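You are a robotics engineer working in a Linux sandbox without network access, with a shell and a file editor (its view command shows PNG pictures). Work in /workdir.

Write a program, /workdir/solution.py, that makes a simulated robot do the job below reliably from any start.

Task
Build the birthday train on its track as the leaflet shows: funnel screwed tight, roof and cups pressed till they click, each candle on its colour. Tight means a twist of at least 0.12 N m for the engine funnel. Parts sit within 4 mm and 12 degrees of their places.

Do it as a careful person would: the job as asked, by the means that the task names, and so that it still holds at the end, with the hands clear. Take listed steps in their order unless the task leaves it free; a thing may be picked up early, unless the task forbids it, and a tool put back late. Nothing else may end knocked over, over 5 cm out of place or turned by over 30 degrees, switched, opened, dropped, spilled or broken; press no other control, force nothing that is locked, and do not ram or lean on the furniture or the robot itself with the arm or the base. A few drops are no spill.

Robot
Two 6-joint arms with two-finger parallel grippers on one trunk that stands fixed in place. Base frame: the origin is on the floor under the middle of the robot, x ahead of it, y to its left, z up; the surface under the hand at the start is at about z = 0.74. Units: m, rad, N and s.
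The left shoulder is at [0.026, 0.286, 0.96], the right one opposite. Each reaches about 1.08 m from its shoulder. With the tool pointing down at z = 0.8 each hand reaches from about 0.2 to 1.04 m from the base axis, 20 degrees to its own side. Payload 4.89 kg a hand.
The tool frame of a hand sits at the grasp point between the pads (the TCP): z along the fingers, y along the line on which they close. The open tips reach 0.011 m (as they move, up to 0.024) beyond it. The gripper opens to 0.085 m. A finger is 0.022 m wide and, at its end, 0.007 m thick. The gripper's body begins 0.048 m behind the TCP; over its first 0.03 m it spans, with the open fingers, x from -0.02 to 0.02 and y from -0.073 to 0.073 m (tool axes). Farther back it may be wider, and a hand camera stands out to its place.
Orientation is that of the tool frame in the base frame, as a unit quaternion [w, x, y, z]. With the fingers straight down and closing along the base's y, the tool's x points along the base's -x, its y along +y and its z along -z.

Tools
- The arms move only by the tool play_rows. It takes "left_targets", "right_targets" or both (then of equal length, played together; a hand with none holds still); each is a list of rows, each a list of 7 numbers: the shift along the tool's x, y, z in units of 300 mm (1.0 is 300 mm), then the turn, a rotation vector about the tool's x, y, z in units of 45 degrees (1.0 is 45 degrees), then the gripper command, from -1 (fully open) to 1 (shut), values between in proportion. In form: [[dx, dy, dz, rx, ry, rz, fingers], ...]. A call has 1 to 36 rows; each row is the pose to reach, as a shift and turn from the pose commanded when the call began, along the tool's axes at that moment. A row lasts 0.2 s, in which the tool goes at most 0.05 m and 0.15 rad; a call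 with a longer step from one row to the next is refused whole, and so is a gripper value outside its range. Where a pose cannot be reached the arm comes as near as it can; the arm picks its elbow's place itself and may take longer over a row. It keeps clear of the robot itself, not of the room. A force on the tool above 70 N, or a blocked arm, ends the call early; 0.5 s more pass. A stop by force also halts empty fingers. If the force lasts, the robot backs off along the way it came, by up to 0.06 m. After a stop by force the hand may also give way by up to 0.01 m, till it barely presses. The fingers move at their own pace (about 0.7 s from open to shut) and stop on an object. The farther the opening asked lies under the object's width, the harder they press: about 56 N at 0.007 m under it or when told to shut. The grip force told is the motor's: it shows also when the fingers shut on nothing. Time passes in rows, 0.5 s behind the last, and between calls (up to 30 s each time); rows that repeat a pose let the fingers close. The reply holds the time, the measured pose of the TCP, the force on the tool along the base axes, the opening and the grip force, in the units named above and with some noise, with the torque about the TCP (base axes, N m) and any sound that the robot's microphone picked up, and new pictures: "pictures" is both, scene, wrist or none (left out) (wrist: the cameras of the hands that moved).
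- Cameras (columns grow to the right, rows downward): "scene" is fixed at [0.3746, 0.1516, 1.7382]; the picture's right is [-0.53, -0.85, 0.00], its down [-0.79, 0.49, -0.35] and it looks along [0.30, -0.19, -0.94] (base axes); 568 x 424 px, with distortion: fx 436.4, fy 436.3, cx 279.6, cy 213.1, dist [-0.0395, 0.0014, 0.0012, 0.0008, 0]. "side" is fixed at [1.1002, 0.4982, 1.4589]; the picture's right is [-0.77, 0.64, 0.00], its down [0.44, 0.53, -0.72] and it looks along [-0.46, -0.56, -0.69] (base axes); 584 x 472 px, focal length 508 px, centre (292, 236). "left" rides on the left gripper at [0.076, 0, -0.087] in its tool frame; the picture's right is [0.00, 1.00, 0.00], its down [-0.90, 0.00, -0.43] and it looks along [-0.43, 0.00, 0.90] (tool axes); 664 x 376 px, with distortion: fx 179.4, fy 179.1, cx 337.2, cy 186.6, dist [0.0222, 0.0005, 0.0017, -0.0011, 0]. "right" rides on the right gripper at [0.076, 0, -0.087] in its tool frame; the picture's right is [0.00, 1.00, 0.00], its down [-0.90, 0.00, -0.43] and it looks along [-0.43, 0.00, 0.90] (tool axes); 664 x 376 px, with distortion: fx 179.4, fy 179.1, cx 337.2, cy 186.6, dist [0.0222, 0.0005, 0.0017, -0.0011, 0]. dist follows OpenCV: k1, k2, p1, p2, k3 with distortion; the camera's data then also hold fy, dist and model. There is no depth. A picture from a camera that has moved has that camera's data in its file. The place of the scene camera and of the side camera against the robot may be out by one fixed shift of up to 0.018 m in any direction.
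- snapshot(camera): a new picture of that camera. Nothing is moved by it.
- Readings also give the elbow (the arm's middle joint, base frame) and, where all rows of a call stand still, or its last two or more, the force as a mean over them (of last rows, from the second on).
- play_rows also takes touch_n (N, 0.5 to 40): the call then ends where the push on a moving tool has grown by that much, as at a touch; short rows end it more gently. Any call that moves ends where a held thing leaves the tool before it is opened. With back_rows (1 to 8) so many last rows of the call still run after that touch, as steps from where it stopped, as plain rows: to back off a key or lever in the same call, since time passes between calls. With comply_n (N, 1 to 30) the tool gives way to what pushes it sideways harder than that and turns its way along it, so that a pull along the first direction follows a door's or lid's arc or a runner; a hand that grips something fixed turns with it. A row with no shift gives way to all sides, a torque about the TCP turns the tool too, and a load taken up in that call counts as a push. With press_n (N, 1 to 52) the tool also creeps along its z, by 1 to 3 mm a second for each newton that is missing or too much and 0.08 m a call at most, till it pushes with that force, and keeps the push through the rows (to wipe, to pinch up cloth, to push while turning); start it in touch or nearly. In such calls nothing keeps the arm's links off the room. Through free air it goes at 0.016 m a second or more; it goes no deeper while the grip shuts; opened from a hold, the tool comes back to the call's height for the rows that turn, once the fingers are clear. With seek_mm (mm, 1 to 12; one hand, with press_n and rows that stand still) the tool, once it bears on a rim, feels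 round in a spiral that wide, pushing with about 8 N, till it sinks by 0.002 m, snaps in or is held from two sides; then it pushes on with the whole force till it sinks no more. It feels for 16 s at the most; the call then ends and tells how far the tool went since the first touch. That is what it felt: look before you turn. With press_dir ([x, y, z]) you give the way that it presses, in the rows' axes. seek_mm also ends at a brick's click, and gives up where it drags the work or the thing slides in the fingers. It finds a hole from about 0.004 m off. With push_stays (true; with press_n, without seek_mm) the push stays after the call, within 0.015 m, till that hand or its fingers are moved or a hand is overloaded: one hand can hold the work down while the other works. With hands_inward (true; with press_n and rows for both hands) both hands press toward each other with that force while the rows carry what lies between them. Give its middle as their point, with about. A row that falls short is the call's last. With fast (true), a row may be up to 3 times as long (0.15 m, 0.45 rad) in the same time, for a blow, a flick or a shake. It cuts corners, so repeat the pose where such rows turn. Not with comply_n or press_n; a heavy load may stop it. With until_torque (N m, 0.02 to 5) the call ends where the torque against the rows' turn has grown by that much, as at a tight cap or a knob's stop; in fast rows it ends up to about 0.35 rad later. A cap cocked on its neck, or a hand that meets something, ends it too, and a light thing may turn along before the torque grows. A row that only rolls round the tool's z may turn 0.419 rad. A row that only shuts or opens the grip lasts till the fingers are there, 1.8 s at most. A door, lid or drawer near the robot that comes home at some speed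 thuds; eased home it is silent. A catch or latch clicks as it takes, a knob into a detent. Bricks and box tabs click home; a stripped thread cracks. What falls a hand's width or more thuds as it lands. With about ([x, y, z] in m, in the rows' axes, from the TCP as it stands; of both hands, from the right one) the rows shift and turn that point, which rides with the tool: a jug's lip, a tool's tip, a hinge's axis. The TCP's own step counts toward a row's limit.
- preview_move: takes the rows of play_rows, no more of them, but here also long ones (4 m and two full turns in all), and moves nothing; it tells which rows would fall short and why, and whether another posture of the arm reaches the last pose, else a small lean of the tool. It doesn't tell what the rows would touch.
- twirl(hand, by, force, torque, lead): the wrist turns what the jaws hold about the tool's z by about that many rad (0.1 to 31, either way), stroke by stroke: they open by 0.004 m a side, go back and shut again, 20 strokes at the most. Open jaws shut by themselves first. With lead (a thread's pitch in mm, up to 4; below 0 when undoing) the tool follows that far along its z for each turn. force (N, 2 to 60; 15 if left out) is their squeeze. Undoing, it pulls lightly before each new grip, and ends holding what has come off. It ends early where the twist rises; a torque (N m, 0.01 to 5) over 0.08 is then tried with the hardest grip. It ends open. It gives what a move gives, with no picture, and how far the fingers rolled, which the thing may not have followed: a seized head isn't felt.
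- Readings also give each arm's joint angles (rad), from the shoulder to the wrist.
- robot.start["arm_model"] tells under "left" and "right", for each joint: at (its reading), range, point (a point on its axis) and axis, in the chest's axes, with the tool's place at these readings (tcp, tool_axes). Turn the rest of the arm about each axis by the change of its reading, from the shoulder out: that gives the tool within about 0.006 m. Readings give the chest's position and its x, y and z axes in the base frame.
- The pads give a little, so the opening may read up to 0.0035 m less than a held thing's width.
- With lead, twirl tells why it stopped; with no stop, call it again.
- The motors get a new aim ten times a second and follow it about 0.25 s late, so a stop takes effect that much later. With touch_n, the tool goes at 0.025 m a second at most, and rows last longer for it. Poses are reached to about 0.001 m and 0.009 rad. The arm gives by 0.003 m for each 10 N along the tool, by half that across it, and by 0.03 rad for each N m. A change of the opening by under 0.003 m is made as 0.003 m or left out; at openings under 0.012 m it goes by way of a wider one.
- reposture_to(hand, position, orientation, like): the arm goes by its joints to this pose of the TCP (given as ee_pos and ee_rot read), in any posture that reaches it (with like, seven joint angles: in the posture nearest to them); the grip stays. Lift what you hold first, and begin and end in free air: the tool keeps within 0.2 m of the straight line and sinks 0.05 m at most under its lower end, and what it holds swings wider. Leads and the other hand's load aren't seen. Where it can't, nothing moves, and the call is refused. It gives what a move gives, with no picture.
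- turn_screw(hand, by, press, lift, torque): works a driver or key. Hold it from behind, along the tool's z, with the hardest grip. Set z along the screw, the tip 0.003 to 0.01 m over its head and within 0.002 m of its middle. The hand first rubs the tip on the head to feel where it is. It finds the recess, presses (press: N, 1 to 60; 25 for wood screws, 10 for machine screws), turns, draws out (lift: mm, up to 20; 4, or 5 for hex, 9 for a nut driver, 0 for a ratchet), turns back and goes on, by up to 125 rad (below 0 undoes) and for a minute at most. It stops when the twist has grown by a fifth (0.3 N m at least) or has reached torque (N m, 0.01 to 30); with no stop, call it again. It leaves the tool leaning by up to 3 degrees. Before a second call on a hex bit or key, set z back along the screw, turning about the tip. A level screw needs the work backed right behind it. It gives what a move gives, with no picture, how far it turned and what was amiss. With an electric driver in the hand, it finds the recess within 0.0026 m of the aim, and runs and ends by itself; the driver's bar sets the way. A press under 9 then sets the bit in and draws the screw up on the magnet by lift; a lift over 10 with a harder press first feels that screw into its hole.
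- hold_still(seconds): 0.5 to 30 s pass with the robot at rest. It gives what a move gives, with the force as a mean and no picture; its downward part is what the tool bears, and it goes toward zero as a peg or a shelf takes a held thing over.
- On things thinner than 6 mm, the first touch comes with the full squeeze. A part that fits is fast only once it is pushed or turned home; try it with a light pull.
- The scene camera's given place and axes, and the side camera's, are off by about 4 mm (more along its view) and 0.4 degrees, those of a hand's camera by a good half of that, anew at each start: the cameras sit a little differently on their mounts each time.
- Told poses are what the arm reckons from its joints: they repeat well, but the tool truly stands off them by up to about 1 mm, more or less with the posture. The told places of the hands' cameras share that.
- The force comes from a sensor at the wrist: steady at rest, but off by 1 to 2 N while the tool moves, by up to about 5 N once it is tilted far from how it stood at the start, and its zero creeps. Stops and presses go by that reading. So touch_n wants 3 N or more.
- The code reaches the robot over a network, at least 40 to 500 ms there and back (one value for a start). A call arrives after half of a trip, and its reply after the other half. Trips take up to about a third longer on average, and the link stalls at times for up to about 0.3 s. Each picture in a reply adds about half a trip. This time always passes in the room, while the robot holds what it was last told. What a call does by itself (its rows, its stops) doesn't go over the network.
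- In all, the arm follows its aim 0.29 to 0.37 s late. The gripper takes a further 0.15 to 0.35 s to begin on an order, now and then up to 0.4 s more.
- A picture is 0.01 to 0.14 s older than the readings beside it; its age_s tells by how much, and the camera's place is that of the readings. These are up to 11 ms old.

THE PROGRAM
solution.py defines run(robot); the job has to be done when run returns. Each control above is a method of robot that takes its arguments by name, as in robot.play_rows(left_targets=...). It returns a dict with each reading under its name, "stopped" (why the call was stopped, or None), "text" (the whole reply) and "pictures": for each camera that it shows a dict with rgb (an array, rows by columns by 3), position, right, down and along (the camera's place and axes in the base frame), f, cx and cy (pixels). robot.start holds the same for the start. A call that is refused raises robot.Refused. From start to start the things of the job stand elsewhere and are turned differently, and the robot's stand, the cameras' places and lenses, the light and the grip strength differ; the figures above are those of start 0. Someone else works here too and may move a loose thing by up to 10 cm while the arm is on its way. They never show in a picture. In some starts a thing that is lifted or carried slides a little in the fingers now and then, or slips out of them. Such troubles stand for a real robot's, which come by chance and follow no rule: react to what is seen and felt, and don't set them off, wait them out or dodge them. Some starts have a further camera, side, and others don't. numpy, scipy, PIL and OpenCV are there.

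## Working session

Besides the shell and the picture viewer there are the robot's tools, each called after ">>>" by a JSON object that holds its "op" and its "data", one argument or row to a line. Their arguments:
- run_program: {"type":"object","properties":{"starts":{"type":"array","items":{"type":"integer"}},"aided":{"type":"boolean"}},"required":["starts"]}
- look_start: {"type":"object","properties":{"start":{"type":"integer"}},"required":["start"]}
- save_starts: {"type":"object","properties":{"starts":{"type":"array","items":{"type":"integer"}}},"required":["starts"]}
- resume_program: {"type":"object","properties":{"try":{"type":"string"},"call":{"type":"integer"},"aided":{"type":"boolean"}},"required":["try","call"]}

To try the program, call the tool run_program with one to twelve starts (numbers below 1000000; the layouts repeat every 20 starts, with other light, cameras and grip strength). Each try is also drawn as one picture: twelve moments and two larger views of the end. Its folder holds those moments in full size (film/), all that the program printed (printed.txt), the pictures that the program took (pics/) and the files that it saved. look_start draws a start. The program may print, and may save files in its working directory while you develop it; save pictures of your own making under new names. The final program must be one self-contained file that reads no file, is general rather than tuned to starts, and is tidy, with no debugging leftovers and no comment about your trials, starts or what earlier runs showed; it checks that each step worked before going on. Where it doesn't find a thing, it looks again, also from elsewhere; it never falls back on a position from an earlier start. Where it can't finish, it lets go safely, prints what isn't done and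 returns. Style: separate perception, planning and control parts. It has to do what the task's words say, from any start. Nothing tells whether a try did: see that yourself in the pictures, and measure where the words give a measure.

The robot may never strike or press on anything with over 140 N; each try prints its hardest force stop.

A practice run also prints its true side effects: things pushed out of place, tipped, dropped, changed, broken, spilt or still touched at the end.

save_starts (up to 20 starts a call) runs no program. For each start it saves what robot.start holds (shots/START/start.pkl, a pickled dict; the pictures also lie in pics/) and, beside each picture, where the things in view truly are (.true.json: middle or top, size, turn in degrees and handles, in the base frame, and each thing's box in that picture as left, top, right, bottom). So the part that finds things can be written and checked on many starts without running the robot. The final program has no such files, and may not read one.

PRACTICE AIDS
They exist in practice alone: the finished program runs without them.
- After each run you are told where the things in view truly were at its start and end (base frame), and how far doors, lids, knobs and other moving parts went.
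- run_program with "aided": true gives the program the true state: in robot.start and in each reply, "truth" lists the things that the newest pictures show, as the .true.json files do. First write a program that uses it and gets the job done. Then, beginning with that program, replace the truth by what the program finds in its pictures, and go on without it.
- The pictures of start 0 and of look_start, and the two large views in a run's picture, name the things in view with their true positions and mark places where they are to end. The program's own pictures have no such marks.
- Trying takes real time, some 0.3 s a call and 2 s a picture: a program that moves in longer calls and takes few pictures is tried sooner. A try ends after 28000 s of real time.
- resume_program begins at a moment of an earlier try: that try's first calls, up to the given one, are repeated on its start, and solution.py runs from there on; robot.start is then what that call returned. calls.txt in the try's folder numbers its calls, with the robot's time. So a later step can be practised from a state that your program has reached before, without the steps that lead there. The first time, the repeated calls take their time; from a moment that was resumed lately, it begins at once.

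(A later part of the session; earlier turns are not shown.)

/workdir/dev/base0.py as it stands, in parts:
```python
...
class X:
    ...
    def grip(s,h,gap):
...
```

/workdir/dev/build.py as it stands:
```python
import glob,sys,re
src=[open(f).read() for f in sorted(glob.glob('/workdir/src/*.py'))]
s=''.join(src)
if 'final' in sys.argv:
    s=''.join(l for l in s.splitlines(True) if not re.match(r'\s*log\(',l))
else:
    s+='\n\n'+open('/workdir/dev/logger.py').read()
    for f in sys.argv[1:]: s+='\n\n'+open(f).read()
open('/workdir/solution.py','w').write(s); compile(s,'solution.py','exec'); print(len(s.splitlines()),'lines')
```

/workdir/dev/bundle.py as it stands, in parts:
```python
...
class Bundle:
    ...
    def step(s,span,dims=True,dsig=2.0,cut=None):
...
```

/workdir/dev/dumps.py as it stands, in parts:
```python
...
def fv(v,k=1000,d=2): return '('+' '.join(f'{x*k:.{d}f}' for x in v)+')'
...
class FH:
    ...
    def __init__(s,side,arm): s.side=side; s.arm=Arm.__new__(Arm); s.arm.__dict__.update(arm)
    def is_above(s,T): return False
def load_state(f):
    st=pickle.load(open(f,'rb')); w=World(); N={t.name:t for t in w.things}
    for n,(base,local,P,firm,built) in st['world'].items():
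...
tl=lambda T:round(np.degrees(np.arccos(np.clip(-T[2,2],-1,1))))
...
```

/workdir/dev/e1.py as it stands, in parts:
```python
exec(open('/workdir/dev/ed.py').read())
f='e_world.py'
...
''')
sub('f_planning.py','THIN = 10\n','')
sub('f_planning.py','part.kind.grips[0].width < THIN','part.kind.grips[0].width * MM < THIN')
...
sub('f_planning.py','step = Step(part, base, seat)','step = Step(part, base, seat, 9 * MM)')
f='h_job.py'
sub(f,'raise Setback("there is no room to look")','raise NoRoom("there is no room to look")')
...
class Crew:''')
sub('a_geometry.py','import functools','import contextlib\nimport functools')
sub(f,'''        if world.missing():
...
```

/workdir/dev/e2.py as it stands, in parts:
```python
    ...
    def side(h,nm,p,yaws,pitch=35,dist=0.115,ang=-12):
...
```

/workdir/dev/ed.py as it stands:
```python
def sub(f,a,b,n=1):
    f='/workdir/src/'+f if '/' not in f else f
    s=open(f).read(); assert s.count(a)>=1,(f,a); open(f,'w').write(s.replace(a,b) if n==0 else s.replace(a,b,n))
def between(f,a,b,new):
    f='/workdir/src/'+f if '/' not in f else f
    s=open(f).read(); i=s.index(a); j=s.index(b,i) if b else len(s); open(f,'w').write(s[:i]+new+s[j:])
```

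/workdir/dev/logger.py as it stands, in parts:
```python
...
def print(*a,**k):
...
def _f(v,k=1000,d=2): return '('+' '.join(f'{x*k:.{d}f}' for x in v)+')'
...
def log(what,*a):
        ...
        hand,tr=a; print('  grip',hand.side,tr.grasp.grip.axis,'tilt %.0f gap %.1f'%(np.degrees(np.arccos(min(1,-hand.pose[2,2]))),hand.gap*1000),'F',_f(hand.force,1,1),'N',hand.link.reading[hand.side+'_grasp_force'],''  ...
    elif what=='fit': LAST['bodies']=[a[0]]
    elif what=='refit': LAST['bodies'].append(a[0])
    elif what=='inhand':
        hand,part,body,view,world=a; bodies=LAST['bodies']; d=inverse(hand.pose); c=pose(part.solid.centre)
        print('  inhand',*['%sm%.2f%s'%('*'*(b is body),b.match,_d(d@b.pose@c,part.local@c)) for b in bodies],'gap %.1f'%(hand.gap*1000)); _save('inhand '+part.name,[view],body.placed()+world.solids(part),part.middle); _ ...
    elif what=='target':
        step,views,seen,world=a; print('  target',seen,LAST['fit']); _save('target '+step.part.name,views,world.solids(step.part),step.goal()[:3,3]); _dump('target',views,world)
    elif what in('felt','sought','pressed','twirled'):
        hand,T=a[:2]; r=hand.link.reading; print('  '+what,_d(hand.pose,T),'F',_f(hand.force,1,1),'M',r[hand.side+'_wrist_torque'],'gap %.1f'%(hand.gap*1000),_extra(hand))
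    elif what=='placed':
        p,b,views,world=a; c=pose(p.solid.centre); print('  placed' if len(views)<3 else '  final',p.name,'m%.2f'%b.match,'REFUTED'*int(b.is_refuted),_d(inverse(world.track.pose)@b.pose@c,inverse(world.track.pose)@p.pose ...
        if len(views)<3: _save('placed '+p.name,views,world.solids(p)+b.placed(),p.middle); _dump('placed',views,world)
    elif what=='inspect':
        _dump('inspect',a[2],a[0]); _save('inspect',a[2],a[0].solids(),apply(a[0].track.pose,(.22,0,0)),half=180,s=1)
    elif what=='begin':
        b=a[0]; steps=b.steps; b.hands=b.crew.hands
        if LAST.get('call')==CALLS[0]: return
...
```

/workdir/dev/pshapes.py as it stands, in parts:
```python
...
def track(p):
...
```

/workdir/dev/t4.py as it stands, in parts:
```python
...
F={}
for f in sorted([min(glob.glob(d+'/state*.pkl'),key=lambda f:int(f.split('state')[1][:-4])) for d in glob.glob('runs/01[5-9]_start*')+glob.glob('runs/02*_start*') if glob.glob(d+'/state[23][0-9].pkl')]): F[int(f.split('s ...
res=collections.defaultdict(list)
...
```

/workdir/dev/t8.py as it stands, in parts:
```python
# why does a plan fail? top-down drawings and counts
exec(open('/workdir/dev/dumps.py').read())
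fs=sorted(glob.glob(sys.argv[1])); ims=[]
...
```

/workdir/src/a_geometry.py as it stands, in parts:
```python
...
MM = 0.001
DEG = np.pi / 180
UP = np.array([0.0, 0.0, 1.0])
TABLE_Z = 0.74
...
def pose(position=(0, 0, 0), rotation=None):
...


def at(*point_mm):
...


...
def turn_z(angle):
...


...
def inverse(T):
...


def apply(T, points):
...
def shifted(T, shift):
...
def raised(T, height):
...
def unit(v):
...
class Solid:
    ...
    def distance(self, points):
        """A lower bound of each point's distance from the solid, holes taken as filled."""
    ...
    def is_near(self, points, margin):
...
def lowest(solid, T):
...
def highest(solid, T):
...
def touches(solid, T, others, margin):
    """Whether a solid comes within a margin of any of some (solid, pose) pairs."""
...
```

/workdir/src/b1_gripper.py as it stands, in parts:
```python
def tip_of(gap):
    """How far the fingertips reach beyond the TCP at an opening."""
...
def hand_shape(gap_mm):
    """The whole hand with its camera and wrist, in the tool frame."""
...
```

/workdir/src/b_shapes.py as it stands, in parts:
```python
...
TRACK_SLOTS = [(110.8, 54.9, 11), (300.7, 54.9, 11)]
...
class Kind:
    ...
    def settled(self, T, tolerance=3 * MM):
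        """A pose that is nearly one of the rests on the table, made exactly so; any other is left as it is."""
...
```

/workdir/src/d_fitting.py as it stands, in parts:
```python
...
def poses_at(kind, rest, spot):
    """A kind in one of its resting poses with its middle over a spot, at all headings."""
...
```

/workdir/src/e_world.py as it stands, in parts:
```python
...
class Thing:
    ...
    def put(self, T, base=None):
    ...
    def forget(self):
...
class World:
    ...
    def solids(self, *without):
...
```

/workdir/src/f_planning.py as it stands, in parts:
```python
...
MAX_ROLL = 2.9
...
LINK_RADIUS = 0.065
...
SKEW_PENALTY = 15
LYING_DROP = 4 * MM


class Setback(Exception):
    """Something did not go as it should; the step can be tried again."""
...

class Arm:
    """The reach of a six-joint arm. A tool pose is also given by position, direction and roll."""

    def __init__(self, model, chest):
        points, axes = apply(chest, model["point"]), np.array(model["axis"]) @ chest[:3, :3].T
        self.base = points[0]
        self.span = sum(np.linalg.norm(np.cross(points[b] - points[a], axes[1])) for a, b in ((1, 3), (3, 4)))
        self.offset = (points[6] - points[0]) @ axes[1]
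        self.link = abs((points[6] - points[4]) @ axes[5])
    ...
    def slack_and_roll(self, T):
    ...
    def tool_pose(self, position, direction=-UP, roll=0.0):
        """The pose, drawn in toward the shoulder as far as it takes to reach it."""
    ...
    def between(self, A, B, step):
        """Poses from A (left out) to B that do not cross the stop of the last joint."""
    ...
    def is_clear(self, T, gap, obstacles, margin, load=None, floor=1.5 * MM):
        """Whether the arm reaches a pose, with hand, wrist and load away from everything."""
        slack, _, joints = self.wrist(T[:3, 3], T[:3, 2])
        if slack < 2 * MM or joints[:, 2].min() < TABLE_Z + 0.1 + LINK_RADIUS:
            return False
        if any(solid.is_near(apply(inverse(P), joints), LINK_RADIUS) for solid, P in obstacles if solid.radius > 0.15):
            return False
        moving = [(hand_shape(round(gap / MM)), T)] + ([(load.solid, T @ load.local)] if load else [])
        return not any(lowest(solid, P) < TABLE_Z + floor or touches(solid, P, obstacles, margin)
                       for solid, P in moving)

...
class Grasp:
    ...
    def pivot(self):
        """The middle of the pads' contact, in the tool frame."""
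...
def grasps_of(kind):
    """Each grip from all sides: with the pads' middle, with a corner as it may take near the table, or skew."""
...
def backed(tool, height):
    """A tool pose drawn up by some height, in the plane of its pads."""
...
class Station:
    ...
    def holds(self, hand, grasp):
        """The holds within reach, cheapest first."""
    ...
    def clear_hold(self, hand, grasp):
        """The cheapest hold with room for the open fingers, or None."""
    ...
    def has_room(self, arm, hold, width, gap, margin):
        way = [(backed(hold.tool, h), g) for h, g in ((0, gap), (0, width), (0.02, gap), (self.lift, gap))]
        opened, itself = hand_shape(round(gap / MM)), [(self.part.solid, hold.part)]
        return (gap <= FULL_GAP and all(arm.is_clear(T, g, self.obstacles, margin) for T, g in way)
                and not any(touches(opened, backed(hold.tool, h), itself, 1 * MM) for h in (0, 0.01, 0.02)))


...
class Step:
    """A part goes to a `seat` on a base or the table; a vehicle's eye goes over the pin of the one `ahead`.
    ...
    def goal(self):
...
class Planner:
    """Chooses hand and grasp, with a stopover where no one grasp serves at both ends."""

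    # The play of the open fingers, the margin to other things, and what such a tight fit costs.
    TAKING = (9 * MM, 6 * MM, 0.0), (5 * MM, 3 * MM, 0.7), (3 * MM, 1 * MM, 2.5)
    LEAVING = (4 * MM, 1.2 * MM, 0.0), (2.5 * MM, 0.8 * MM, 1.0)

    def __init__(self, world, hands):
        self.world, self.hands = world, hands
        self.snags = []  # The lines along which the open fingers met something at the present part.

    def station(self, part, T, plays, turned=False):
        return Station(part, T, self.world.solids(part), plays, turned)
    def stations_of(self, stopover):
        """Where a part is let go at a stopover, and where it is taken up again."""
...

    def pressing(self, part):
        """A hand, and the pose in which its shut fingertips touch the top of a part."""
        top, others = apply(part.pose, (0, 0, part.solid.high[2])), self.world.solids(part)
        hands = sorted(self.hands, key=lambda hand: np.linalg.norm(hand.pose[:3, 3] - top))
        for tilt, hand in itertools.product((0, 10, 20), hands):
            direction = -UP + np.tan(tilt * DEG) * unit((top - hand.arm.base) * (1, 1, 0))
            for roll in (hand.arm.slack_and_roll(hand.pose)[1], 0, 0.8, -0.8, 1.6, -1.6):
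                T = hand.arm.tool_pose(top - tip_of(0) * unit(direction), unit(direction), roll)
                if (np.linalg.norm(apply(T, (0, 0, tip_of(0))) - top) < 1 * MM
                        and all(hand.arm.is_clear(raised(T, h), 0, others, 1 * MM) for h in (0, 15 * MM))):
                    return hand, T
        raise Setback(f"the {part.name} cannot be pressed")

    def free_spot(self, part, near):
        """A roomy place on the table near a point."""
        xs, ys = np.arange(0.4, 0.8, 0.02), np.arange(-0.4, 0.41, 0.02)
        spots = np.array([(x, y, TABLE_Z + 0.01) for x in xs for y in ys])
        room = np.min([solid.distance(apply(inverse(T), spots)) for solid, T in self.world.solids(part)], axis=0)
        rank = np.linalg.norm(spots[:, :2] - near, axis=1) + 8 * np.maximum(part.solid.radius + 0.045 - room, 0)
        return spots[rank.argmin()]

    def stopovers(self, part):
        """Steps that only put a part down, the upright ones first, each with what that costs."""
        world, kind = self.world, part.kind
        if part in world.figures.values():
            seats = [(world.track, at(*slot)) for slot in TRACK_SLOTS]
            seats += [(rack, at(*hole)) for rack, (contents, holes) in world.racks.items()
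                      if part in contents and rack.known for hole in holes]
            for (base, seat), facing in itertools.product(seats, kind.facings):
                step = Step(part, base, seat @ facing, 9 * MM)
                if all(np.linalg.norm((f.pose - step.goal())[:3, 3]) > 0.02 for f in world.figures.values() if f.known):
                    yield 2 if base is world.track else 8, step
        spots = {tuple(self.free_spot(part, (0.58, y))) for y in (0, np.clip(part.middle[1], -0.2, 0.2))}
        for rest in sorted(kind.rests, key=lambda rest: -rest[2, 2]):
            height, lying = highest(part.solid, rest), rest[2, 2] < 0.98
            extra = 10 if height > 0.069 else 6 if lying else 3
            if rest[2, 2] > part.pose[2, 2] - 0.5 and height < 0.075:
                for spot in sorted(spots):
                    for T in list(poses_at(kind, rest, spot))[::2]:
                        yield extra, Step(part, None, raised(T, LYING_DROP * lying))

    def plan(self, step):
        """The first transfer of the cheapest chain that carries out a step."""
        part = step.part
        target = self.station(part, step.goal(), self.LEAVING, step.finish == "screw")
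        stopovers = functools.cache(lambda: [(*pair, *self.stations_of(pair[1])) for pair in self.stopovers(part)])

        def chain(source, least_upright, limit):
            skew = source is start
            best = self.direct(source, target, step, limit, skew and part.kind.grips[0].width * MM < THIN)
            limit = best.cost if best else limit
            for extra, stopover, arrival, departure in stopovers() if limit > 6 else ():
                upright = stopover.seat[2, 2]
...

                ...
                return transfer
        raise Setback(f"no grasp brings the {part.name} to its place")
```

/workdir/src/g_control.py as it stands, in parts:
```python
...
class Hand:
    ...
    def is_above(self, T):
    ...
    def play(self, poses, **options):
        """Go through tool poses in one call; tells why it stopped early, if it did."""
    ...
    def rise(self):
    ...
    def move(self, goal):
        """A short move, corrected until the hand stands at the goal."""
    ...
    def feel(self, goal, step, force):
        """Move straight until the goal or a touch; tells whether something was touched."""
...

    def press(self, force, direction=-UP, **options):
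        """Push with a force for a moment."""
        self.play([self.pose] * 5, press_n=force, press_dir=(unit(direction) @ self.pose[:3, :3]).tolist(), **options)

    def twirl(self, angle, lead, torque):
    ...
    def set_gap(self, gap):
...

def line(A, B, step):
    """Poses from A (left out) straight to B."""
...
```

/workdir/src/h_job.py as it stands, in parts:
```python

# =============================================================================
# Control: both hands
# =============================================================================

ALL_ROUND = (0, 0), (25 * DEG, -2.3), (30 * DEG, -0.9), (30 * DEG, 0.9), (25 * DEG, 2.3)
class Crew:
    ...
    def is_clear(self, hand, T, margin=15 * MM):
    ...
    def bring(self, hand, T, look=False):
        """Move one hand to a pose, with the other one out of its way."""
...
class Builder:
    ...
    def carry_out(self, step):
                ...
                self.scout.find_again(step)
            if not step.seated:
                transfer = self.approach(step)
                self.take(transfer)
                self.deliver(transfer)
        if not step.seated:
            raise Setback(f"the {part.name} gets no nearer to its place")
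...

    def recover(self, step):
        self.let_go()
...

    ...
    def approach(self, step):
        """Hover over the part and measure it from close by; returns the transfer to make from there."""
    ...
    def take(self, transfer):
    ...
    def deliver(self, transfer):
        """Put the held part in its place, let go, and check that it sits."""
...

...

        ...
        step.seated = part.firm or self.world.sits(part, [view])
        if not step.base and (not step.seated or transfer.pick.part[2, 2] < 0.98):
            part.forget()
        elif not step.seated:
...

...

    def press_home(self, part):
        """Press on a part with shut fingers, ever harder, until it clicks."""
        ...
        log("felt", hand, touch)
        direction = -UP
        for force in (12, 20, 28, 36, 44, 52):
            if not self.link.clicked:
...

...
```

```bash
cd /workdir && cp -r src old/v23 && cat > /tmp/d2.py <<'EOF'
exec(open('/workdir/dev/dumps.py').read())
F={}
for f in sorted([min(glob.glob(d+'/state*.pkl'),key=lambda f:int(f.split('state')[1][:-4])) for d in glob.glob('runs/02[67]_start*')]): F[int(f.split('start')[1].split('/')[0])%20]=f
for L in sorted(F)[int(sys.argv[1])::2]:
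    o=[]
    for k,ri in ((17,1),(17,2),(18,1),(13,1),(16,1)):
        w,N,H,steps=load_state(F[L]); P=Planner(w,H)
        for s in steps[:k]: s.part.put(s.goal(),s.base)
        s=steps[k]; t=s.part; T=list(poses_at(t.kind,t.kind.rests[ri],np.array([.55,.1,0])))[3]; t.put(T); out=[]
        for i in range(5):
            try: p=P.plan(s)
            except Setback: out.append('!!'); break
            out.append(f"{p.hand.side[0]}{p.grasp.grip.axis}{p.grasp.grip.width:.0f}p{p.grasp.penalty:.0f}:{tl(p.pick.tool)}/{tl(p.place.tool)}{(p.step.base.name[0] if p.step.base else '')}")
            if p.step is s: break
            t.put(p.place.part if p.step.base else t.kind.settled(p.place.part,.008),p.step.base)
        o.append('>'.join(out))
    print(L,o,flush=True)
print(H[0].arm.__dict__)
EOF
export OMP_NUM_THREADS=1; (timeout 560 python /tmp/d2.py 0 > /tmp/a0.txt & timeout 560 python /tmp/d2.py 1 > /tmp/a1.txt; wait); cat /tmp/a0.txt /tmp/a1.txt | sort -n | cut -c1-260
```

```text
0 ['!!', 'lx48p8:50/40f>ly8p0:30/30t', 'rx49p12:40/50f>ly8p0:0/0t', 'ly12p4:50/40c', 'ly12p4:50/40c']
{'base': array([0.06  , 0.4199, 0.9601]), 'span': np.float64(0.8170203112043404), 'offset': np.float64(-0.13390454), 'link': np.float64(0.09996825000000004), 'hand_length': np.float64(0.24209314999999998)}
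{'base': array([0.0601, 0.42  , 0.9599]), 'span': np.float64(0.8170035956553295), 'offset': np.float64(-0.13394283999999998), 'link': np.float64(0.0999796800000001), 'hand_length': np.float64(0.24202721)}
1 ['!!', 'lx48p8:50/40f>ly8p0:10/10t', 'rx49p12:40/50f>ly8p0:0/0t', 'ly12p4:50/40c', 'ly12p4:50/40c']
2 ['lx48p4:0/0>lx48p8:60/30f>ry8p0:10/10t', 'lx48p8:50/40f>ry8p0:10/10t', 'rx49p12:40/50f>ly8p0:0/0t', 'ly12p4:50/40c', 'ly12p4:50/40c']
3 ['!!', '!!', 'lx20p4:0/0>lx49p12:50/40t', 'ly12p4:50/40c', 'ly12p4:50/40c']
4 ['!!', 'lx48p8:50/40f>ly8p0:20/20t', 'lx20p4:0/0>lx49p12:50/40t', 'ly12p4:50/40c', 'ly12p4:50/40c']
5 ['!!', 'lx48p8:50/40f>ly8p0:30/30t', 'lx20p4:0/0>lx49p12:50/40t', 'ly12p4:50/40c', 'ly12p4:50/40c']
6 ['!!', '!!', 'lx20p4:0/0>lx49p12:50/40t', 'ly12p4:50/40c', 'ry12p4:40/50c']
7 ['lx48p4:0/0>lx48p8:50/40f>ly8p0:30/30t', 'lx48p8:50/40f>ly8p0:30/30t', 'lx20p4:0/0>lx49p12:50/40t', 'ly12p4:50/40c', 'ly12p4:50/40c']
8 ['!!', '!!', 'lx20p4:0/0>lx49p12:50/40t', 'ly12p4:50/40c', 'ly12p4:50/40c']
9 ['!!', 'lx48p8:50/40f>ly8p0:30/30t', 'rx49p12:40/50f>ly8p0:0/0t', 'ly12p4:50/40c', 'ly12p4:50/40c']
10 ['!!', 'lx48p8:50/40f>ly8p0:0/0t', 'lx20p4:0/0>lx49p12:50/40t', 'ly12p4:50/40c', 'ly12p4:50/40c']
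11 ['!!', 'lx48p8:50/40f>ly8p0:0/0t>ry8p0:30/30t', 'lx20p4:0/0>lx49p12:50/40t', 'ly12p4:50/40c', 'ly12p4:50/40c']
12 ['rx48p8:30/60f>ry8p0:10/10t', 'lx48p8:50/40f>ry8p0:10/10t', 'rx49p12:40/50f>ly8p0:0/0t', 'ly12p4:50/40c', 'ly12p4:50/40c']
13 ['!!', 'lx48p8:50/40f>ly8p0:0/0t', 'rx49p12:40/50f>ly8p0:0/0t', 'ly12p4:50/40c', 'ly12p4:50/40c']
14 ['!!', '!!', 'lx20p4:0/0>lx49p12:50/40t', 'ly12p4:50/40c', 'ry12p4:40/50c']
15 ['!!', 'lx48p8:50/40f>ry8p0:0/0t', 'rx49p12:40/50f>ly8p0:0/0t', 'ly12p4:50/40c', 'ly12p4:50/40c']
16 ['!!', 'lx48p8:50/40f>ly8p0:10/10t', 'lx20p4:0/0>lx49p12:50/40t', 'ly12p4:50/40c', 'ly12p4:50/40c']
17 ['!!', 'lx48p8:50/40f>ly8p0:20/20t', 'lx20p4:0/0>lx49p12:50/40t', 'ly12p4:50/40c', 'ly12p4:50/40c']
18 ['!!', 'lx48p8:50/40f>ry8p0:10/10t', 'rx49p12:40/50f>ly8p0:0/0t', 'ly12p4:50/40c', 'ly12p4:50/40c']
19 ['!!', 'lx48p8:50/40f>ly8p0:20/20t', 'rx49p12:40/50f>ly8p0:0/0t', 'ly12p4:50/40c', 'ly12p4:50/40c']
```

```bash
cd /workdir && cat > /tmp/e6.py <<'EOF'
exec(open('/workdir/dev/ed.py').read())
sub('f_planning.py','''        if slack < 2 * MM or joints[:, 2].min() < TABLE_Z + 0.1 + LINK_RADIUS:
            return False
        if any(solid.is_near(apply(inverse(P), joints), LINK_RADIUS) for solid, P in obstacles if solid.radius > 0.15):
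            return False
''','''        headroom = joints[:, 2].min() - LINK_RADIUS - TABLE_Z
        if slack < 2 * MM or headroom < 0.05:
            return False
        if any(solid.is_near(apply(inverse(P), joints), LINK_RADIUS + (0.02 if headroom < 0.1 else 0))
               for solid, P in obstacles if solid.radius > 0.15 or headroom < 0.1):
            return False
''')
EOF
python /tmp/e6.py; python dev/build.py; export OMP_NUM_THREADS=1; (timeout 560 python /tmp/d2.py 0 > /tmp/a0.txt & timeout 560 python /tmp/d2.py 1 > /tmp/a1.txt; wait); cat /tmp/a0.txt /tmp/a1.txt | grep -v base | sort -n | cut -c1-260
```

```text
2404 lines
0 ['!!', 'lx48p8:50/40f>ly8p0:30/30t', 'rx49p12:50/40t', 'ly12p4:50/40c', 'ly12p4:50/40c']
1 ['rx48p8:40/50f>ly8p0:10/10t', 'lx48p8:50/40f>ly8p0:10/10t', 'rx49p12:50/40t', 'ly12p4:50/40c', 'ly12p4:50/40c']
2 ['lx48p8:40/50f>ry8p0:10/10t', 'lx48p8:50/40f>ry8p0:10/10t', 'rx49p12:50/40t', 'ly12p4:50/40c', 'ly12p4:50/40c']
3 ['!!', '!!', 'rx49p12:50/40t', 'ly12p4:50/40c', 'ly12p4:50/40c']
4 ['lx48p4:0/0>lx48p8:40/50f>ly8p0:20/20t', 'lx48p8:50/40f>ly8p0:20/20t', 'rx49p12:50/40t', 'ly12p4:50/40c', 'ly12p4:50/40c']
5 ['!!', 'lx48p8:50/40f>ly8p0:30/30t', 'rx49p12:50/40t', 'ly12p4:50/40c', 'ly12p4:50/40c']
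6 ['!!', '!!', 'rx49p12:50/40t', 'ly12p4:50/40c', 'ry12p4:40/50c']
7 ['lx48p8:40/50f>ly8p0:30/30t', 'lx48p8:50/40f>ly8p0:30/30t', 'rx49p12:50/40t', 'ly12p4:50/40c', 'ly12p4:50/40c']
8 ['!!', '!!', 'rx49p12:50/40t', 'ly12p4:50/40c', 'ly12p4:50/40c']
9 ['!!', 'lx48p8:50/40f>ly8p0:30/30t', 'rx49p12:50/40t', 'ly12p4:50/40c', 'ly12p4:50/40c']
10 ['!!', 'lx48p8:50/40f>ly8p0:0/0t', 'rx49p12:50/40t', 'ly12p4:50/40c', 'ly12p4:50/40c']
11 ['!!', 'lx48p8:50/40f>ly8p0:0/0t>ry8p0:30/30t', 'rx49p12:50/40t', 'ly12p4:50/40c', 'ly12p4:50/40c']
12 ['rx48p8:30/60f>ry8p0:10/10t', 'lx48p8:50/40f>ry8p0:10/10t', 'rx49p12:50/40t', 'ly12p4:50/40c', 'ly12p4:50/40c']
13 ['!!', 'lx48p8:50/40f>ly8p0:0/0t', 'rx49p12:50/40t', 'ly12p4:50/40c', 'ly12p4:50/40c']
14 ['!!', '!!', 'rx49p12:50/40t', 'ly12p4:50/40c', 'ry12p4:40/50c']
15 ['rx48p8:30/60f>ry8p0:0/0t', 'lx48p8:50/40f>ry8p0:0/0t', 'rx49p12:50/40t', 'ly12p4:50/40c', 'ly12p4:50/40c']
16 ['!!', 'lx48p8:50/40f>ly8p0:10/10t', 'rx49p12:50/40t', 'ly12p4:50/40c', 'ly12p4:50/40c']
17 ['lx48p4:0/0>lx48p8:40/50f>ly8p0:20/20t', 'lx48p8:50/40f>ly8p0:20/20t', 'rx49p12:50/40t', 'ly12p4:50/40c', 'ly12p4:50/40c']
18 ['!!', 'lx48p8:50/40f>ry8p0:10/10t', 'rx49p12:50/40t', 'ly12p4:50/40c', 'ly12p4:50/40c']
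19 ['rx48p8:40/50f>ly8p0:20/20t', 'lx48p8:50/40f>ly8p0:20/20t', 'rx49p12:50/40t', 'ly12p4:50/40c', 'ly12p4:50/40c']
```

```bash
cd /workdir && cat > /tmp/d3.py <<'EOF'
exec(open('/workdir/dev/dumps.py').read())
F={}
for f in sorted([min(glob.glob(d+'/state*.pkl'),key=lambda f:int(f.split('state')[1][:-4])) for d in glob.glob('runs/02[67]_start*')]): F[int(f.split('start')[1].split('/')[0])%20]=f
w,N,H,steps=load_state(F[int(sys.argv[1])]); P=Planner(w,H); k=17
for s in steps[:k]: s.part.put(s.goal(),s.base)
s=steps[k]; t=s.part
for ri in (1,2):
  t.put(list(poses_at(t.kind,t.kind.rests[ri],np.array([.55,.1,0])))[3])
  SS=[(e,o,*P.stations_of(o)) for e,o in P.stopovers(t)]
  ly=[d for e,o,a,d in SS if e==6 and abs(o.seat[2,1]-t.pose[2,1])<.1][:8]; up=[a for e,o,a,d in SS if e!=6]
  print('rest',ri,len(ly),len(up))
  for g in grasps_of(t.kind):
    if g.settled is g and g.grip.axis=='x' and g.tool[2,2]<-.4 and g.tool[1,2]*t.pose[2,1]<-.4 and g.tool[2,0]>0:
        def c(st): return '.hlrb'[0 if not any(st.holds(h,g) for h in H) else 1+bool(st.clear_hold(H[0],g))+2*bool(st.clear_hold(H[1],g))]
        a=''.join(map(c,ly)); b=''.join(map(c,up))
        if g.grip.width>40 and g.penalty>2.5: print(g.grip.point,g.grip.depth,'p',g.penalty,'tilt up',tl(g.tool),'piv',fv(g.pivot,d=0),g.is_sound,a,b)
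EOF
export OMP_NUM_THREADS=1; python /tmp/d3.py 8
```

```text
rest 1 8 6
(-5.1, -1.3, 49) 2 p 4 tilt up 30 piv (0 0 20) True hhhhhh.h h.b..h
(-5.1, -1.3, 49) 2 p 4 tilt up 40 piv (-0 0 20) True hhhhhh.h h.h..h
(-5.1, -1.3, 49) 2 p 4 tilt up 50 piv (0 0 20) True hhhhhhhh h.h..h
(-5.1, -1.3, 49) 2 p 4 tilt up 60 piv (0 0 20) True hhhhhhhh h.h..h
(-5.1, 1.3, 49) 2 p 4 tilt up 30 piv (0 0 20) True hhhhhh.h h.b..h
(-5.1, 1.3, 49) 2 p 4 tilt up 40 piv (-0 0 20) True hhhhhh.h h.h..h
(-5.1, 1.3, 49) 2 p 4 tilt up 50 piv (0 0 20) True hhhhhhhh h.h..h
(-5.1, 1.3, 49) 2 p 4 tilt up 60 piv (0 0 20) True hhhhhhhh h.h..h
(-5.1, 0, 49) 7 p 6.5 tilt up 30 piv (9 0 20) True hhhhhh.h h.h..h
(-5.1, 0, 49) 7 p 6.5 tilt up 30 piv (-8 0 20) True hhhhhh.h r.b..h
(-5.1, 0, 49) 7 p 6.5 tilt up 40 piv (8 0 20) True hhhhhhhh h.h..h
(-5.1, 0, 49) 7 p 6.5 tilt up 40 piv (-8 0 20) True hhhhhh.h r.b..h
(-5.1, 0, 49) 7 p 6.5 tilt up 50 piv (8 0 20) True hhhhhhhh h.h..h
(-5.1, 0, 49) 7 p 6.5 tilt up 50 piv (-8 0 20) True hhhhhhhh h.h..h
(-5.1, 0, 49) 7 p 6.5 tilt up 60 piv (8 0 20) True hhhhhhhh h.h..h
(-5.1, 0, 49) 7 p 6.5 tilt up 60 piv (-8 0 20) True hhhhhhhh h.h..h
(-5.1, -1.3, 49) 2 p 8 tilt up 30 piv (9 0 20) True hhhhhh.h h.h..h
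(-5.1, -1.3, 49) 2 p 8 tilt up 30 piv (-9 0 20) True hhhhhh.h r.b..h
(-5.1, -1.3, 49) 2 p 8 tilt up 40 piv (8 0 20) True hhhhhhhh h.h..h
(-5.1, -1.3, 49) 2 p 8 tilt up 40 piv (-8 0 20) True hhhhhh.h h.b..h
(-5.1, -1.3, 49) 2 p 8 tilt up 50 piv (8 0 20) True bbbbbrbl h.h..h
(-5.1, -1.3, 49) 2 p 8 tilt up 50 piv (-8 0 20) True hhhhhhhh h.h..h
(-5.1, -1.3, 49) 2 p 8 tilt up 60 piv (8 0 20) True bbbbbrbl h.h..h
(-5.1, -1.3, 49) 2 p 8 tilt up 60 piv (-8 0 20) True hhhhhhhh h.h..h
(-5.1, 1.3, 49) 2 p 8 tilt up 30 piv (8 0 20) True hhhhhh.h h.h..h
(-5.1, 1.3, 49) 2 p 8 tilt up 30 piv (-9 0 20) True hhhhhh.h r.b..h
(-5.1, 1.3, 49) 2 p 8 tilt up 40 piv (8 0 20) True hhhhhhhh h.h..h
(-5.1, 1.3, 49) 2 p 8 tilt up 40 piv (-9 0 20) True hhhhhh.h r.b..h
(-5.1, 1.3, 49) 2 p 8 tilt up 50 piv (9 0 20) True hhhhhhhh h.h..h
(-5.1, 1.3, 49) 2 p 8 tilt up 50 piv (-8 0 20) True hhhhhhhh h.h..h
(-5.1, 1.3, 49) 2 p 8 tilt up 60 piv (8 0 20) True hhhhhhhh h.h..h
(-5.1, 1.3, 49) 2 p 8 tilt up 60 piv (-8 0 20) True hhhhhhhh h.h..h
rest 2 8 6
(-5.1, -1.3, 49) 2 p 4 tilt up 30 piv (0 0 20) True hh.hhhhh .h.bl.
(-5.1, -1.3, 49) 2 p 4 tilt up 40 piv (0 0 20) True hh.hhhhh .h.hl.
(-5.1, -1.3, 49) 2 p 4 tilt up 50 piv (0 0 20) True hhhhhhhh .h.hl.
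(-5.1, -1.3, 49) 2 p 4 tilt up 60 piv (0 0 20) True hhhhhhhh .h.hh.
(-5.1, 1.3, 49) 2 p 4 tilt up 30 piv (0 0 20) True hh.hhhhh .h.bl.
(-5.1, 1.3, 49) 2 p 4 tilt up 40 piv (0 0 20) True hh.hhhhh .h.hl.
(-5.1, 1.3, 49) 2 p 4 tilt up 50 piv (0 0 20) True hhhhhhhh .h.hl.
(-5.1, 1.3, 49) 2 p 4 tilt up 60 piv (0 0 20) True hhhhhhhh .h.hh.
(-5.1, 0, 49) 7 p 6.5 tilt up 30 piv (8 0 20) True hh.hhhhh .h.hl.
(-5.1, 0, 49) 7 p 6.5 tilt up 30 piv (-9 0 20) True hh.hhhhh .r.bl.
(-5.1, 0, 49) 7 p 6.5 tilt up 40 piv (9 0 20) True hhhhhhhh .h.hl.
(-5.1, 0, 49) 7 p 6.5 tilt up 40 piv (-8 0 20) True hh.hhhhh .r.ll.
(-5.1, 0, 49) 7 p 6.5 tilt up 50 piv (8 0 20) True hhhhhhhh .h.hh.
(-5.1, 0, 49) 7 p 6.5 tilt up 50 piv (-8 0 20) True hhhhhhhh .h.hh.
(-5.1, 0, 49) 7 p 6.5 tilt up 60 piv (8 0 20) True hhhhhhhh .h.hh.
(-5.1, 0, 49) 7 p 6.5 tilt up 60 piv (-8 0 20) True hhhhhhhh .h.hh.
(-5.1, -1.3, 49) 2 p 8 tilt up 30 piv (8 0 20) True hh.hhhhh .h.hl.
(-5.1, -1.3, 49) 2 p 8 tilt up 30 piv (-8 0 20) True hh.hhhhh .r.bl.
(-5.1, -1.3, 49) 2 p 8 tilt up 40 piv (8 0 20) True hhhhhhhh .h.hl.
(-5.1, -1.3, 49) 2 p 8 tilt up 40 piv (-8 0 20) True hh.hhhhh .r.ll.
(-5.1, -1.3, 49) 2 p 8 tilt up 50 piv (8 0 20) True hhhhhhhh .h.hh.
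(-5.1, -1.3, 49) 2 p 8 tilt up 50 piv (-8 0 20) True hhhhhhhh .h.hh.
(-5.1, -1.3, 49) 2 p 8 tilt up 60 piv (8 0 20) True hhhhhhhh .h.hh.
(-5.1, -1.3, 49) 2 p 8 tilt up 60 piv (-8 0 20) True hhhhhhhh .h.hh.
(-5.1, 1.3, 49) 2 p 8 tilt up 30 piv (8 0 20) True hh.hhhhh .h.hl.
(-5.1, 1.3, 49) 2 p 8 tilt up 30 piv (-8 0 20) True hh.hhhhh .r.bl.
(-5.1, 1.3, 49) 2 p 8 tilt up 40 piv (9 0 20) True hhhhhhhh .h.hl.
(-5.1, 1.3, 49) 2 p 8 tilt up 40 piv (-8 0 20) True hh.hhhhh .h.ll.
(-5.1, 1.3, 49) 2 p 8 tilt up 50 piv (8 0 20) True brblbbbb .h.hh.
(-5.1, 1.3, 49) 2 p 8 tilt up 50 piv (-8 0 20) True hhhhhhhh .h.hl.
(-5.1, 1.3, 49) 2 p 8 tilt up 60 piv (8 0 20) True brblbbbb .h.hh.
(-5.1, 1.3, 49) 2 p 8 tilt up 60 piv (-8 0 20) True hhhhhhhh .h.hh.
```

```bash
cd /workdir && sed -i "s/and g.tool\[2,0\]>0:/and g.tool[2,0]<0 and tl(g.tool)<45:/; s/if g.grip.width>40 and g.penalty>2.5:/if set(a)-set('.h'):/" /tmp/d3.py; export OMP_NUM_THREADS=1; python /tmp/d3.py 8; python /tmp/d3.py 6
```

```text
rest 1 8 6
(0, -1.3, 15) 2 p 8 tilt up 40 piv (-8 0 22) True brhlbbbb h.h..h
(0, -1.3, 15) 2 p 8 tilt up 30 piv (-8 0 22) True brhlbbbb h.h..h
(-5.1, -1.3, 49) 2 p 8 tilt up 40 piv (-9 0 20) True brhlbbbb h.h..h
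(-5.1, -1.3, 49) 2 p 8 tilt up 30 piv (-9 0 20) True brhlbrhl h.h..h
rest 2 8 6
(0, 1.3, 15) 2 p 8 tilt up 40 piv (-8 0 22) True bbbbbrhl .h.hh.
(0, 1.3, 15) 2 p 8 tilt up 30 piv (-8 0 22) True bbbbbrhl .h.hh.
(-5.1, 1.3, 49) 2 p 8 tilt up 40 piv (-9 0 20) True bbbbbrhl .h.hh.
(-5.1, 1.3, 49) 2 p 8 tilt up 30 piv (-8 0 20) True brhlbrhl .h.hh.
rest 1 8 6
(0, -1.3, 15) 2 p 8 tilt up 40 piv (-8 0 22) True brhlbbbb h.h..h
(0, -1.3, 15) 2 p 8 tilt up 30 piv (-8 0 22) True brhlbbbb h.h..h
(-5.1, -1.3, 49) 2 p 8 tilt up 40 piv (-9 0 20) True brhlbbbb h.h..h
(-5.1, -1.3, 49) 2 p 8 tilt up 30 piv (-9 0 20) True brhlbrbl h.h..h
rest 2 8 6
(0, 1.3, 15) 2 p 8 tilt up 40 piv (-8 0 22) True bbbbbrhl .h.hh.
(0, 1.3, 15) 2 p 8 tilt up 30 piv (-8 0 22) True bbbbbrhl .h.hh.
(-5.1, 1.3, 49) 2 p 8 tilt up 40 piv (-9 0 20) True bbbbbrhl .h.hb.
(-5.1, 1.3, 49) 2 p 8 tilt up 30 piv (-8 0 20) True brblbrhl .h.hl.
```

```bash
cd /workdir && cat > /tmp/d4.py <<'EOF'
exec(open('/workdir/dev/dumps.py').read())
F={}
for f in sorted([min(glob.glob(d+'/state*.pkl'),key=lambda f:int(f.split('state')[1][:-4])) for d in glob.glob('runs/02[67]_start*')]): F[int(f.split('start')[1].split('/')[0])%20]=f
w,N,H,steps=load_state(F[int(sys.argv[1])]); P=Planner(w,H); k=17
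for s in steps[:k]: s.part.put(s.goal(),s.base)
s=steps[k]; t=s.part
t.put(list(poses_at(t.kind,t.kind.rests[1],np.array([.55,.1,0])))[3])
up=[(o,P.stations_of(o)[0]) for e,o in P.stopovers(t) if e!=6]
for g in grasps_of(t.kind):
    if g.settled is g and g.grip.axis=='x' and g.grip.width>40 and g.penalty==8 and g.tool[2,0]<0 and tl(g.tool) in(30,40) and g.pivot[0]<0 and g.tool[1,2]*g.grip.point[1]<0:
        for o,st in up:
            for h in H:
                for hold in st.holds(h,g)[:1]:
                    sh=hand_shape(54); bad=[]
                    for x in w.things:
                        if x is not t and touches(sh,hold.tool,[(x.solid,x.pose)],.001):
                            pts=apply(inverse(hold.tool)@x.pose,x.solid.outline); d=sh.distance(pts); bad.append((x.name,round(d.min()*1000,1),fv(pts[d.argmin()],d=0)))
                    print(g.grip.point[1],tl(g.tool),o.base.name[:5],fv(o.seat[:2,3],d=0),round(o.seat[0,0]),h.side,bad,h.arm.is_clear(hold.tool,.054,[],0))
EOF
export OMP_NUM_THREADS=1; python /tmp/d4.py 8 | sed 's/np.float64//g'
```

```text
-1.3 40 track (111 55) 1 left [('cab', (-0.8), '(18 29 -20)'), ('roof', (-7.1), '(12 32 -25)'), ('pink candle', (-10.9), '(8 -55 -44)'), ('funnel', (-9.9), '(9 53 -38)')] True
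-1.3 40 track (111 55) 1 right [('cab', (-0.8), '(18 29 -20)'), ('roof', (-7.1), '(12 32 -25)'), ('pink candle', (-10.9), '(8 -55 -44)'), ('funnel', (-9.9), '(9 53 -38)')] True
-1.3 40 track (301 55) 1 left [('teal candle', (-14.0), '(5 51 -46)'), ('yellow candle', (-14.0), '(5 -29 -46)')] True
-1.3 40 track (301 55) 1 right [('teal candle', (-14.0), '(5 51 -46)'), ('yellow candle', (-14.0), '(5 -29 -46)')] True
-1.3 40 figur (-35 0) -1 left [('chassis', (-3.2), '(94 -18 -98)'), ('boiler', (-5.3), '(92 9 -85)'), ('cab', (-7.3), '(90 -5 -89)'), ('roof', (-17.5), '(79 -9 -99)'), ('funnel', (-7.9), '(75 20 -101)')] True
-1.3 30 track (111 55) 1 left [('roof', (-3.0), '(11 29 -20)'), ('pink candle', (-3.7), '(15 -58 -34)'), ('funnel', (-4.4), '(14 57 -31)')] True
-1.3 30 track (111 55) 1 right [('roof', (-3.0), '(11 29 -20)'), ('pink candle', (-3.7), '(15 -58 -34)'), ('funnel', (-4.4), '(14 57 -31)')] True
-1.3 30 track (301 55) 1 left [('teal candle', (-3.7), '(15 52 -34)'), ('yellow candle', (-3.7), '(15 -28 -34)')] True
-1.3 30 track (301 55) 1 right [('teal candle', (-3.7), '(15 52 -34)'), ('yellow candle', (-3.7), '(15 -28 -34)')] True
-1.3 30 figur (-35 0) -1 left [('roof', (-0.6), '(96 -10 -81)'), ('funnel', (-3.4), '(91 20 -83)')] True
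1.3 40 track (111 55) -1 left [('chassis', (-0.4), '(19 22 -28)'), ('cab', (-0.8), '(18 39 -20)'), ('roof', (-11.8), '(7 35 -30)'), ('pink candle', (-14.0), '(5 -49 -46)'), ('funnel', (-1.7), '(14 64 -42)')] True
1.3 40 track (111 55) -1 right [('chassis', (-0.4), '(19 22 -28)'), ('cab', (-0.8), '(18 39 -20)'), ('roof', (-11.8), '(7 35 -30)'), ('pink candle', (-14.0), '(5 -49 -46)'), ('funnel', (-1.7), '(14 64 -42)')] True
1.3 40 track (301 55) -1 left [('teal candle', (-8.8), '(10 56 -42)'), ('yellow candle', (-8.7), '(10 -24 -42)')] True
1.3 40 track (301 55) -1 right [('teal candle', (-8.8), '(10 56 -42)'), ('yellow candle', (-8.7), '(10 -24 -42)')] True
1.3 40 figur (-35 0) 1 left [('chassis', (-3.2), '(94 -8 -98)'), ('boiler', (-5.3), '(92 19 -85)'), ('cab', (-7.3), '(90 5 -89)'), ('roof', (-18.5), '(78 -7 -99)')] True
1.3 30 track (111 55) -1 left [('roof', (-6.8), '(12 32 -25)'), ('pink candle', (-3.7), '(15 -48 -34)')] True
1.3 30 track (111 55) -1 right [('roof', (-6.8), '(12 32 -25)'), ('pink candle', (-3.7), '(15 -48 -34)')] True
1.3 30 track (301 55) -1 left [('teal candle', (-3.1), '(16 60 -38)'), ('yellow candle', (-3.1), '(16 -20 -38)')] True
1.3 30 track (301 55) -1 right [('teal candle', (-3.1), '(16 60 -38)'), ('yellow candle', (-3.1), '(16 -20 -38)')] True
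1.3 30 figur (-35 0) 1 left [('roof', (-0.6), '(96 0 -81)')] True
```

```bash
cd /workdir && cat > /tmp/e7.py <<'EOF'
exec(open('/workdir/dev/ed.py').read())
between('f_planning.py','    def pressing(self, part):','    def free_spot(','''    def poking(self, part, spot, shift=(0, 0, 0)):
        """A hand, and a pose in which its shut fingertips touch a spot and can then be shifted; or None."""
        others = self.world.solids(part)
        hands = sorted(self.hands, key=lambda hand: np.linalg.norm(hand.pose[:3, 3] - spot))
        for tilt, hand in itertools.product((0, 10, 20, 30), hands):
            direction = unit(-UP + np.tan(tilt * DEG) * unit((spot - hand.arm.base) * (1, 1, 0)))
            for roll in (hand.arm.slack_and_roll(hand.pose)[1], *sorted(np.arange(-2.4, 2.5, 0.3), key=abs)):
                T = hand.arm.tool_pose(spot - tip_of(0) * direction, direction, roll)
                way = line(raised(T, 15 * MM), T, 0.01) + line(T, shifted(T, shift), 0.015)
                if (np.linalg.norm(apply(T, (0, 0, tip_of(0))) - spot) < 1 * MM
                        and abs(hand.arm.slack_and_roll(way[-1])[1]) < MAX_ROLL
                        and all(hand.arm.is_clear(P, 0, others, 1 * MM) for P in [raised(T, 15 * MM)] + way)):
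                    return hand, T
        return None

    def dragging(self, part):
        """A hand, its pose on top of a part, and the shift that drags the part to where there is more room."""
        solid, others = part.solid, self.world.solids(part)
        points = apply(part.pose, solid.outline)
        middle = points.mean(0)
        spot = np.r_[middle[:2], points[np.linalg.norm((points - middle)[:, :2], axis=1) < 0.014, 2].max()]

        def merit(shift):
            room = np.min([other.distance(apply(inverse(T), points[::5] + shift)) for other, T in others], axis=0)
            far = np.linalg.norm((middle + shift)[:2] - (0.55, 0))
            return np.minimum(room, 0.06).mean() - 0.05 * far - 0.02 * np.linalg.norm(shift)

        def is_free(shift):
            return not touches(solid, shifted(part.pose, shift), others, -2 * MM)

        directions = [turn_z(angle * DEG) @ self.world.track.pose[:3, 0] for angle in range(0, 360, 5)]
        shifts = [shift for direction in directions
                  for shift in itertools.takewhile(is_free, np.outer(np.arange(0.01, 0.3, 0.01), direction))]
        if lowest(solid, part.pose) < TABLE_Z + 4 * MM:
            for shift in sorted(shifts, key=merit, reverse=True)[:200]:
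                if poke := self.poking(part, spot, shift):
                    return *poke, shift
        raise Setback(f"the {part.name} can be neither grasped nor dragged")

''')
sub('f_planning.py','''        raise Setback(f"no grasp brings the {part.name} to its place")''','''        raise NoGrasp(f"no grasp brings the {part.name} to its place")''')
sub('f_planning.py','''class Arm:''','''class NoGrasp(Setback):
    """A part cannot be taken as it lies."""


class Arm:''')
sub('f_planning.py','''                and not any(touches(opened, backed(hold.tool, h), itself, 1 * MM) for h in (0, 0.01, 0.02)))''',
'''                and not any(touches(opened, backed(hold.tool, h), itself, 1 * MM) for h in np.arange(0, 0.06, 0.01)))''')
sub('f_planning.py','''    TAKING = (9 * MM, 6 * MM, 0.0), (5 * MM, 3 * MM, 0.7), (3 * MM, 1 * MM, 2.5)''','''    TAKING = (9 * MM, 6 * MM, 0.0), (5 * MM, 3 * MM, 0.7), (3 * MM, 1 * MM, 2.5), (19 * MM, 6 * MM, 2.6)''')
between('f_planning.py','''            seats = [(world.track''','''        spots = {tuple''','''            for slot, facing in itertools.product(TRACK_SLOTS, kind.facings):
                step = Step(part, world.track, at(*slot) @ facing, 9 * MM)
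                if all(np.linalg.norm((f.pose - step.goal())[:3, 3]) > 0.02 for f in world.figures.values() if f.known):
                    yield 2, step
''')
sub('f_planning.py','''            extra = 10 if height > 0.069 else 6 if lying else 3
            if rest[2, 2] > part.pose[2, 2] - 0.5 and height < 0.075:
''','''            extra = 10 if height > TALL else 6 if lying else 3
            if rest[2, 2] > part.pose[2, 2] - 0.5:
''')
sub('f_planning.py','''LYING_DROP = 4 * MM
''','''LYING_DROP = 4 * MM
TALL = 69 * MM
''')
sub('h_job.py','''        if not step.base and (not step.seated or transfer.pick.part[2, 2] < 0.98):
''','''        in_doubt = transfer.pick.part[2, 2] < 0.98 and highest(part.solid, part.pose) < TABLE_Z + TALL
        if not step.base and (in_doubt or not step.seated):
''')
sub('h_job.py','''            if not step.seated:
                transfer = self.approach(step)
                self.take(transfer)
                self.deliver(transfer)
''','''            if not step.seated:
                self.advance(step)
''')
sub('h_job.py','''    def recover(self, step):''','''    def advance(self, step):
        """Bring a part to its seat, to a stopover, or at least to where it can be grasped."""
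        try:
            transfer = self.approach(step)
        except NoGrasp:
            self.drag(step.part)
        else:
            self.take(transfer)
            self.deliver(transfer)

    def recover(self, step):''')
between('h_job.py','''    def press_home(self, part):''','''        direction = -UP
        for force in''','''    def poke(self, hand, touch):
        """Lower the shut fingertips until they touch."""
        hand.set_gap(0)
        self.crew.bring(hand, raised(touch, 8 * MM))
        hand.move(raised(touch, 8 * MM))
        hand.feel(raised(touch, -3 * MM), 2.5 * MM, 4)
        log("felt", hand, touch)

    def drag(self, part):
        """Drag a part over the table under the shut fingertips; it is then to be looked for anew."""
        hand, touch, shift = self.planner.dragging(part)
        self.poke(hand, touch)
        hand.press(6, shift=shift)
        log("dragged", hand, shifted(touch, shift), shift)
        part.put(shifted(part.pose, shift))
        part.forget()
        hand.rise()

    def press_home(self, part):
        """Press on a part with shut fingers, ever harder, until it clicks."""
        poke = self.planner.poking(part, apply(part.pose, (0, 0, part.solid.high[2])))
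        if not poke:
            raise Setback(f"the {part.name} cannot be pressed")
        hand, touch = poke
        self.poke(hand, touch)
''')
sub('g_control.py','''    def press(self, force, direction=-UP, **options):
        """Push with a force for a moment."""
        self.play([self.pose] * 5, press_n=force, press_dir=(unit(direction) @ self.pose[:3, :3]).tolist(), **options)
''','''    def press(self, force, direction=-UP, shift=None, **options):
        """Push with a force for a moment, and then on while the tool is shifted."""
        rows = [self.pose] * 5 + ([] if shift is None else line(self.pose, shifted(self.pose, shift), 0.01))
        self.play(rows, press_n=force, press_dir=(unit(direction) @ self.pose[:3, :3]).tolist(), **options)
''')
s=open('/workdir/src/g_control.py').read(); i=s.index('def line(A, B, step)'); ln=s[i:]
open('/workdir/src/g_control.py','w').write(s[:i].rstrip()+'\n')
sub('a_geometry.py','''

# =============================================================================
# Shapes''','\n\n'+ln+'''

# =============================================================================
# Shapes''')
sub('/workdir/dev/logger.py',"elif what in('felt','sought','pressed','twirled'):\n        hand,T=a[:2];","elif what in('felt','sought','pressed','twirled','dragged'):\n        if what=='dragged': print('  drag by',_f(a[2],d=0))\n        hand,T=a[:2];")
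sub('/workdir/dev/t4.py',"""        except Setback: out.append('!!'); break
""","""        except NoGrasp:
            try: h,T,sh=P.dragging(step.part)
            except Setback: out.append('!!'); break
            out.append(f'drag{tl(T)}'+fv(sh[:2],d=0)); step.part.put(shifted(step.part.pose,sh)); continue
""")
sub('/workdir/dev/t4.py',"for i in range(5):","for i in range(6):")
sub('/workdir/dev/dumps.py',"    def is_above(s,T): return False","    def is_above(s,T): return False\n    @property\n    def pose(s): return s.arm.tool_pose((0.42, np.copysign(0.52, s.arm.base[1]), TABLE_Z + 0.33))")
EOF
python /tmp/e7.py; python dev/build.py; export OMP_NUM_THREADS=1; (timeout 560 python /tmp/d2.py 0 > /tmp/a0.txt 2>&1 & timeout 560 python dev/t4.py fall-v 1 40 17 18 > /tmp/f1.txt 2>&1; wait); cat /tmp/a0.txt | grep -v base | sort -n | cut -c1-260;  cat /tmp/f1.txt | cut -c1-200
```

```text
2460 lines
0 ['lx48p8:40/50>ry8p0:0/0t', 'lx48p8:50/40>ry8p0:0/0t', 'rx49p12:50/40t', 'ly12p4:50/40c', 'ly12p4:50/40c']
2 ['lx48p8:40/50>ry8p0:0/0t', 'lx48p8:50/40>ry8p0:0/0t', 'rx49p12:50/40t', 'ly12p4:50/40c', 'ly12p4:50/40c']
4 ['lx48p8:40/50>ry8p0:10/10t', 'lx48p8:50/40>ry8p0:10/10t', 'rx49p12:50/40t', 'ly12p4:50/40c', 'ly12p4:50/40c']
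6 ['lx48p8:40/50>ry8p0:10/10t', 'lx48p8:50/40>ry8p0:10/10t', 'rx49p12:50/40t', 'ly12p4:50/40c', 'ry12p4:40/50c']
8 ['lx48p8:40/50>ry8p0:10/10t', 'lx48p8:50/40>ry8p0:10/10t', 'rx49p12:50/40t', 'ly12p4:50/40c', 'ly12p4:50/40c']
10 ['lx48p8:40/50>ly8p0:0/0t', 'lx48p8:50/40>ly8p0:0/0t', 'rx49p12:50/40t', 'ly12p4:50/40c', 'ly12p4:50/40c']
12 ['lx48p8:40/50>ry8p0:0/0t', 'lx48p8:50/40>ry8p0:0/0t', 'rx49p12:50/40t', 'ly12p4:50/40c', 'ly12p4:50/40c']
14 ['lx48p8:40/50>ry8p0:0/0t', 'lx48p8:50/40>ry8p0:0/0t', 'rx49p12:50/40t', 'ly12p4:50/40c', 'ry12p4:40/50c']
16 ['lx48p8:40/50>ry8p0:0/0t', 'lx48p8:50/40>ry8p0:0/0t', 'rx49p12:50/40t', 'ly12p4:50/40c', 'ly12p4:50/40c']
18 ['lx48p8:40/50>ry8p0:0/0t', 'lx48p8:50/40>ry8p0:0/0t', 'rx49p12:50/40t', 'ly12p4:50/40c', 'ly12p4:50/40c']
Traceback (most recent call last):
  File "/workdir/dev/t4.py", line 51, in <module>
    if '!!' in out[-1] or tt>25 or '-v' in mode: print(i,L,t.name,ri,apply(inverse(w.leaflet.pose),c)[:2].round(3),c.round(3),round(heading(T)/DEG),out,round(tt,1),flush=True)
                                                                                                                                    ^^^^^^^
NameError: name 'heading' is not defined
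```

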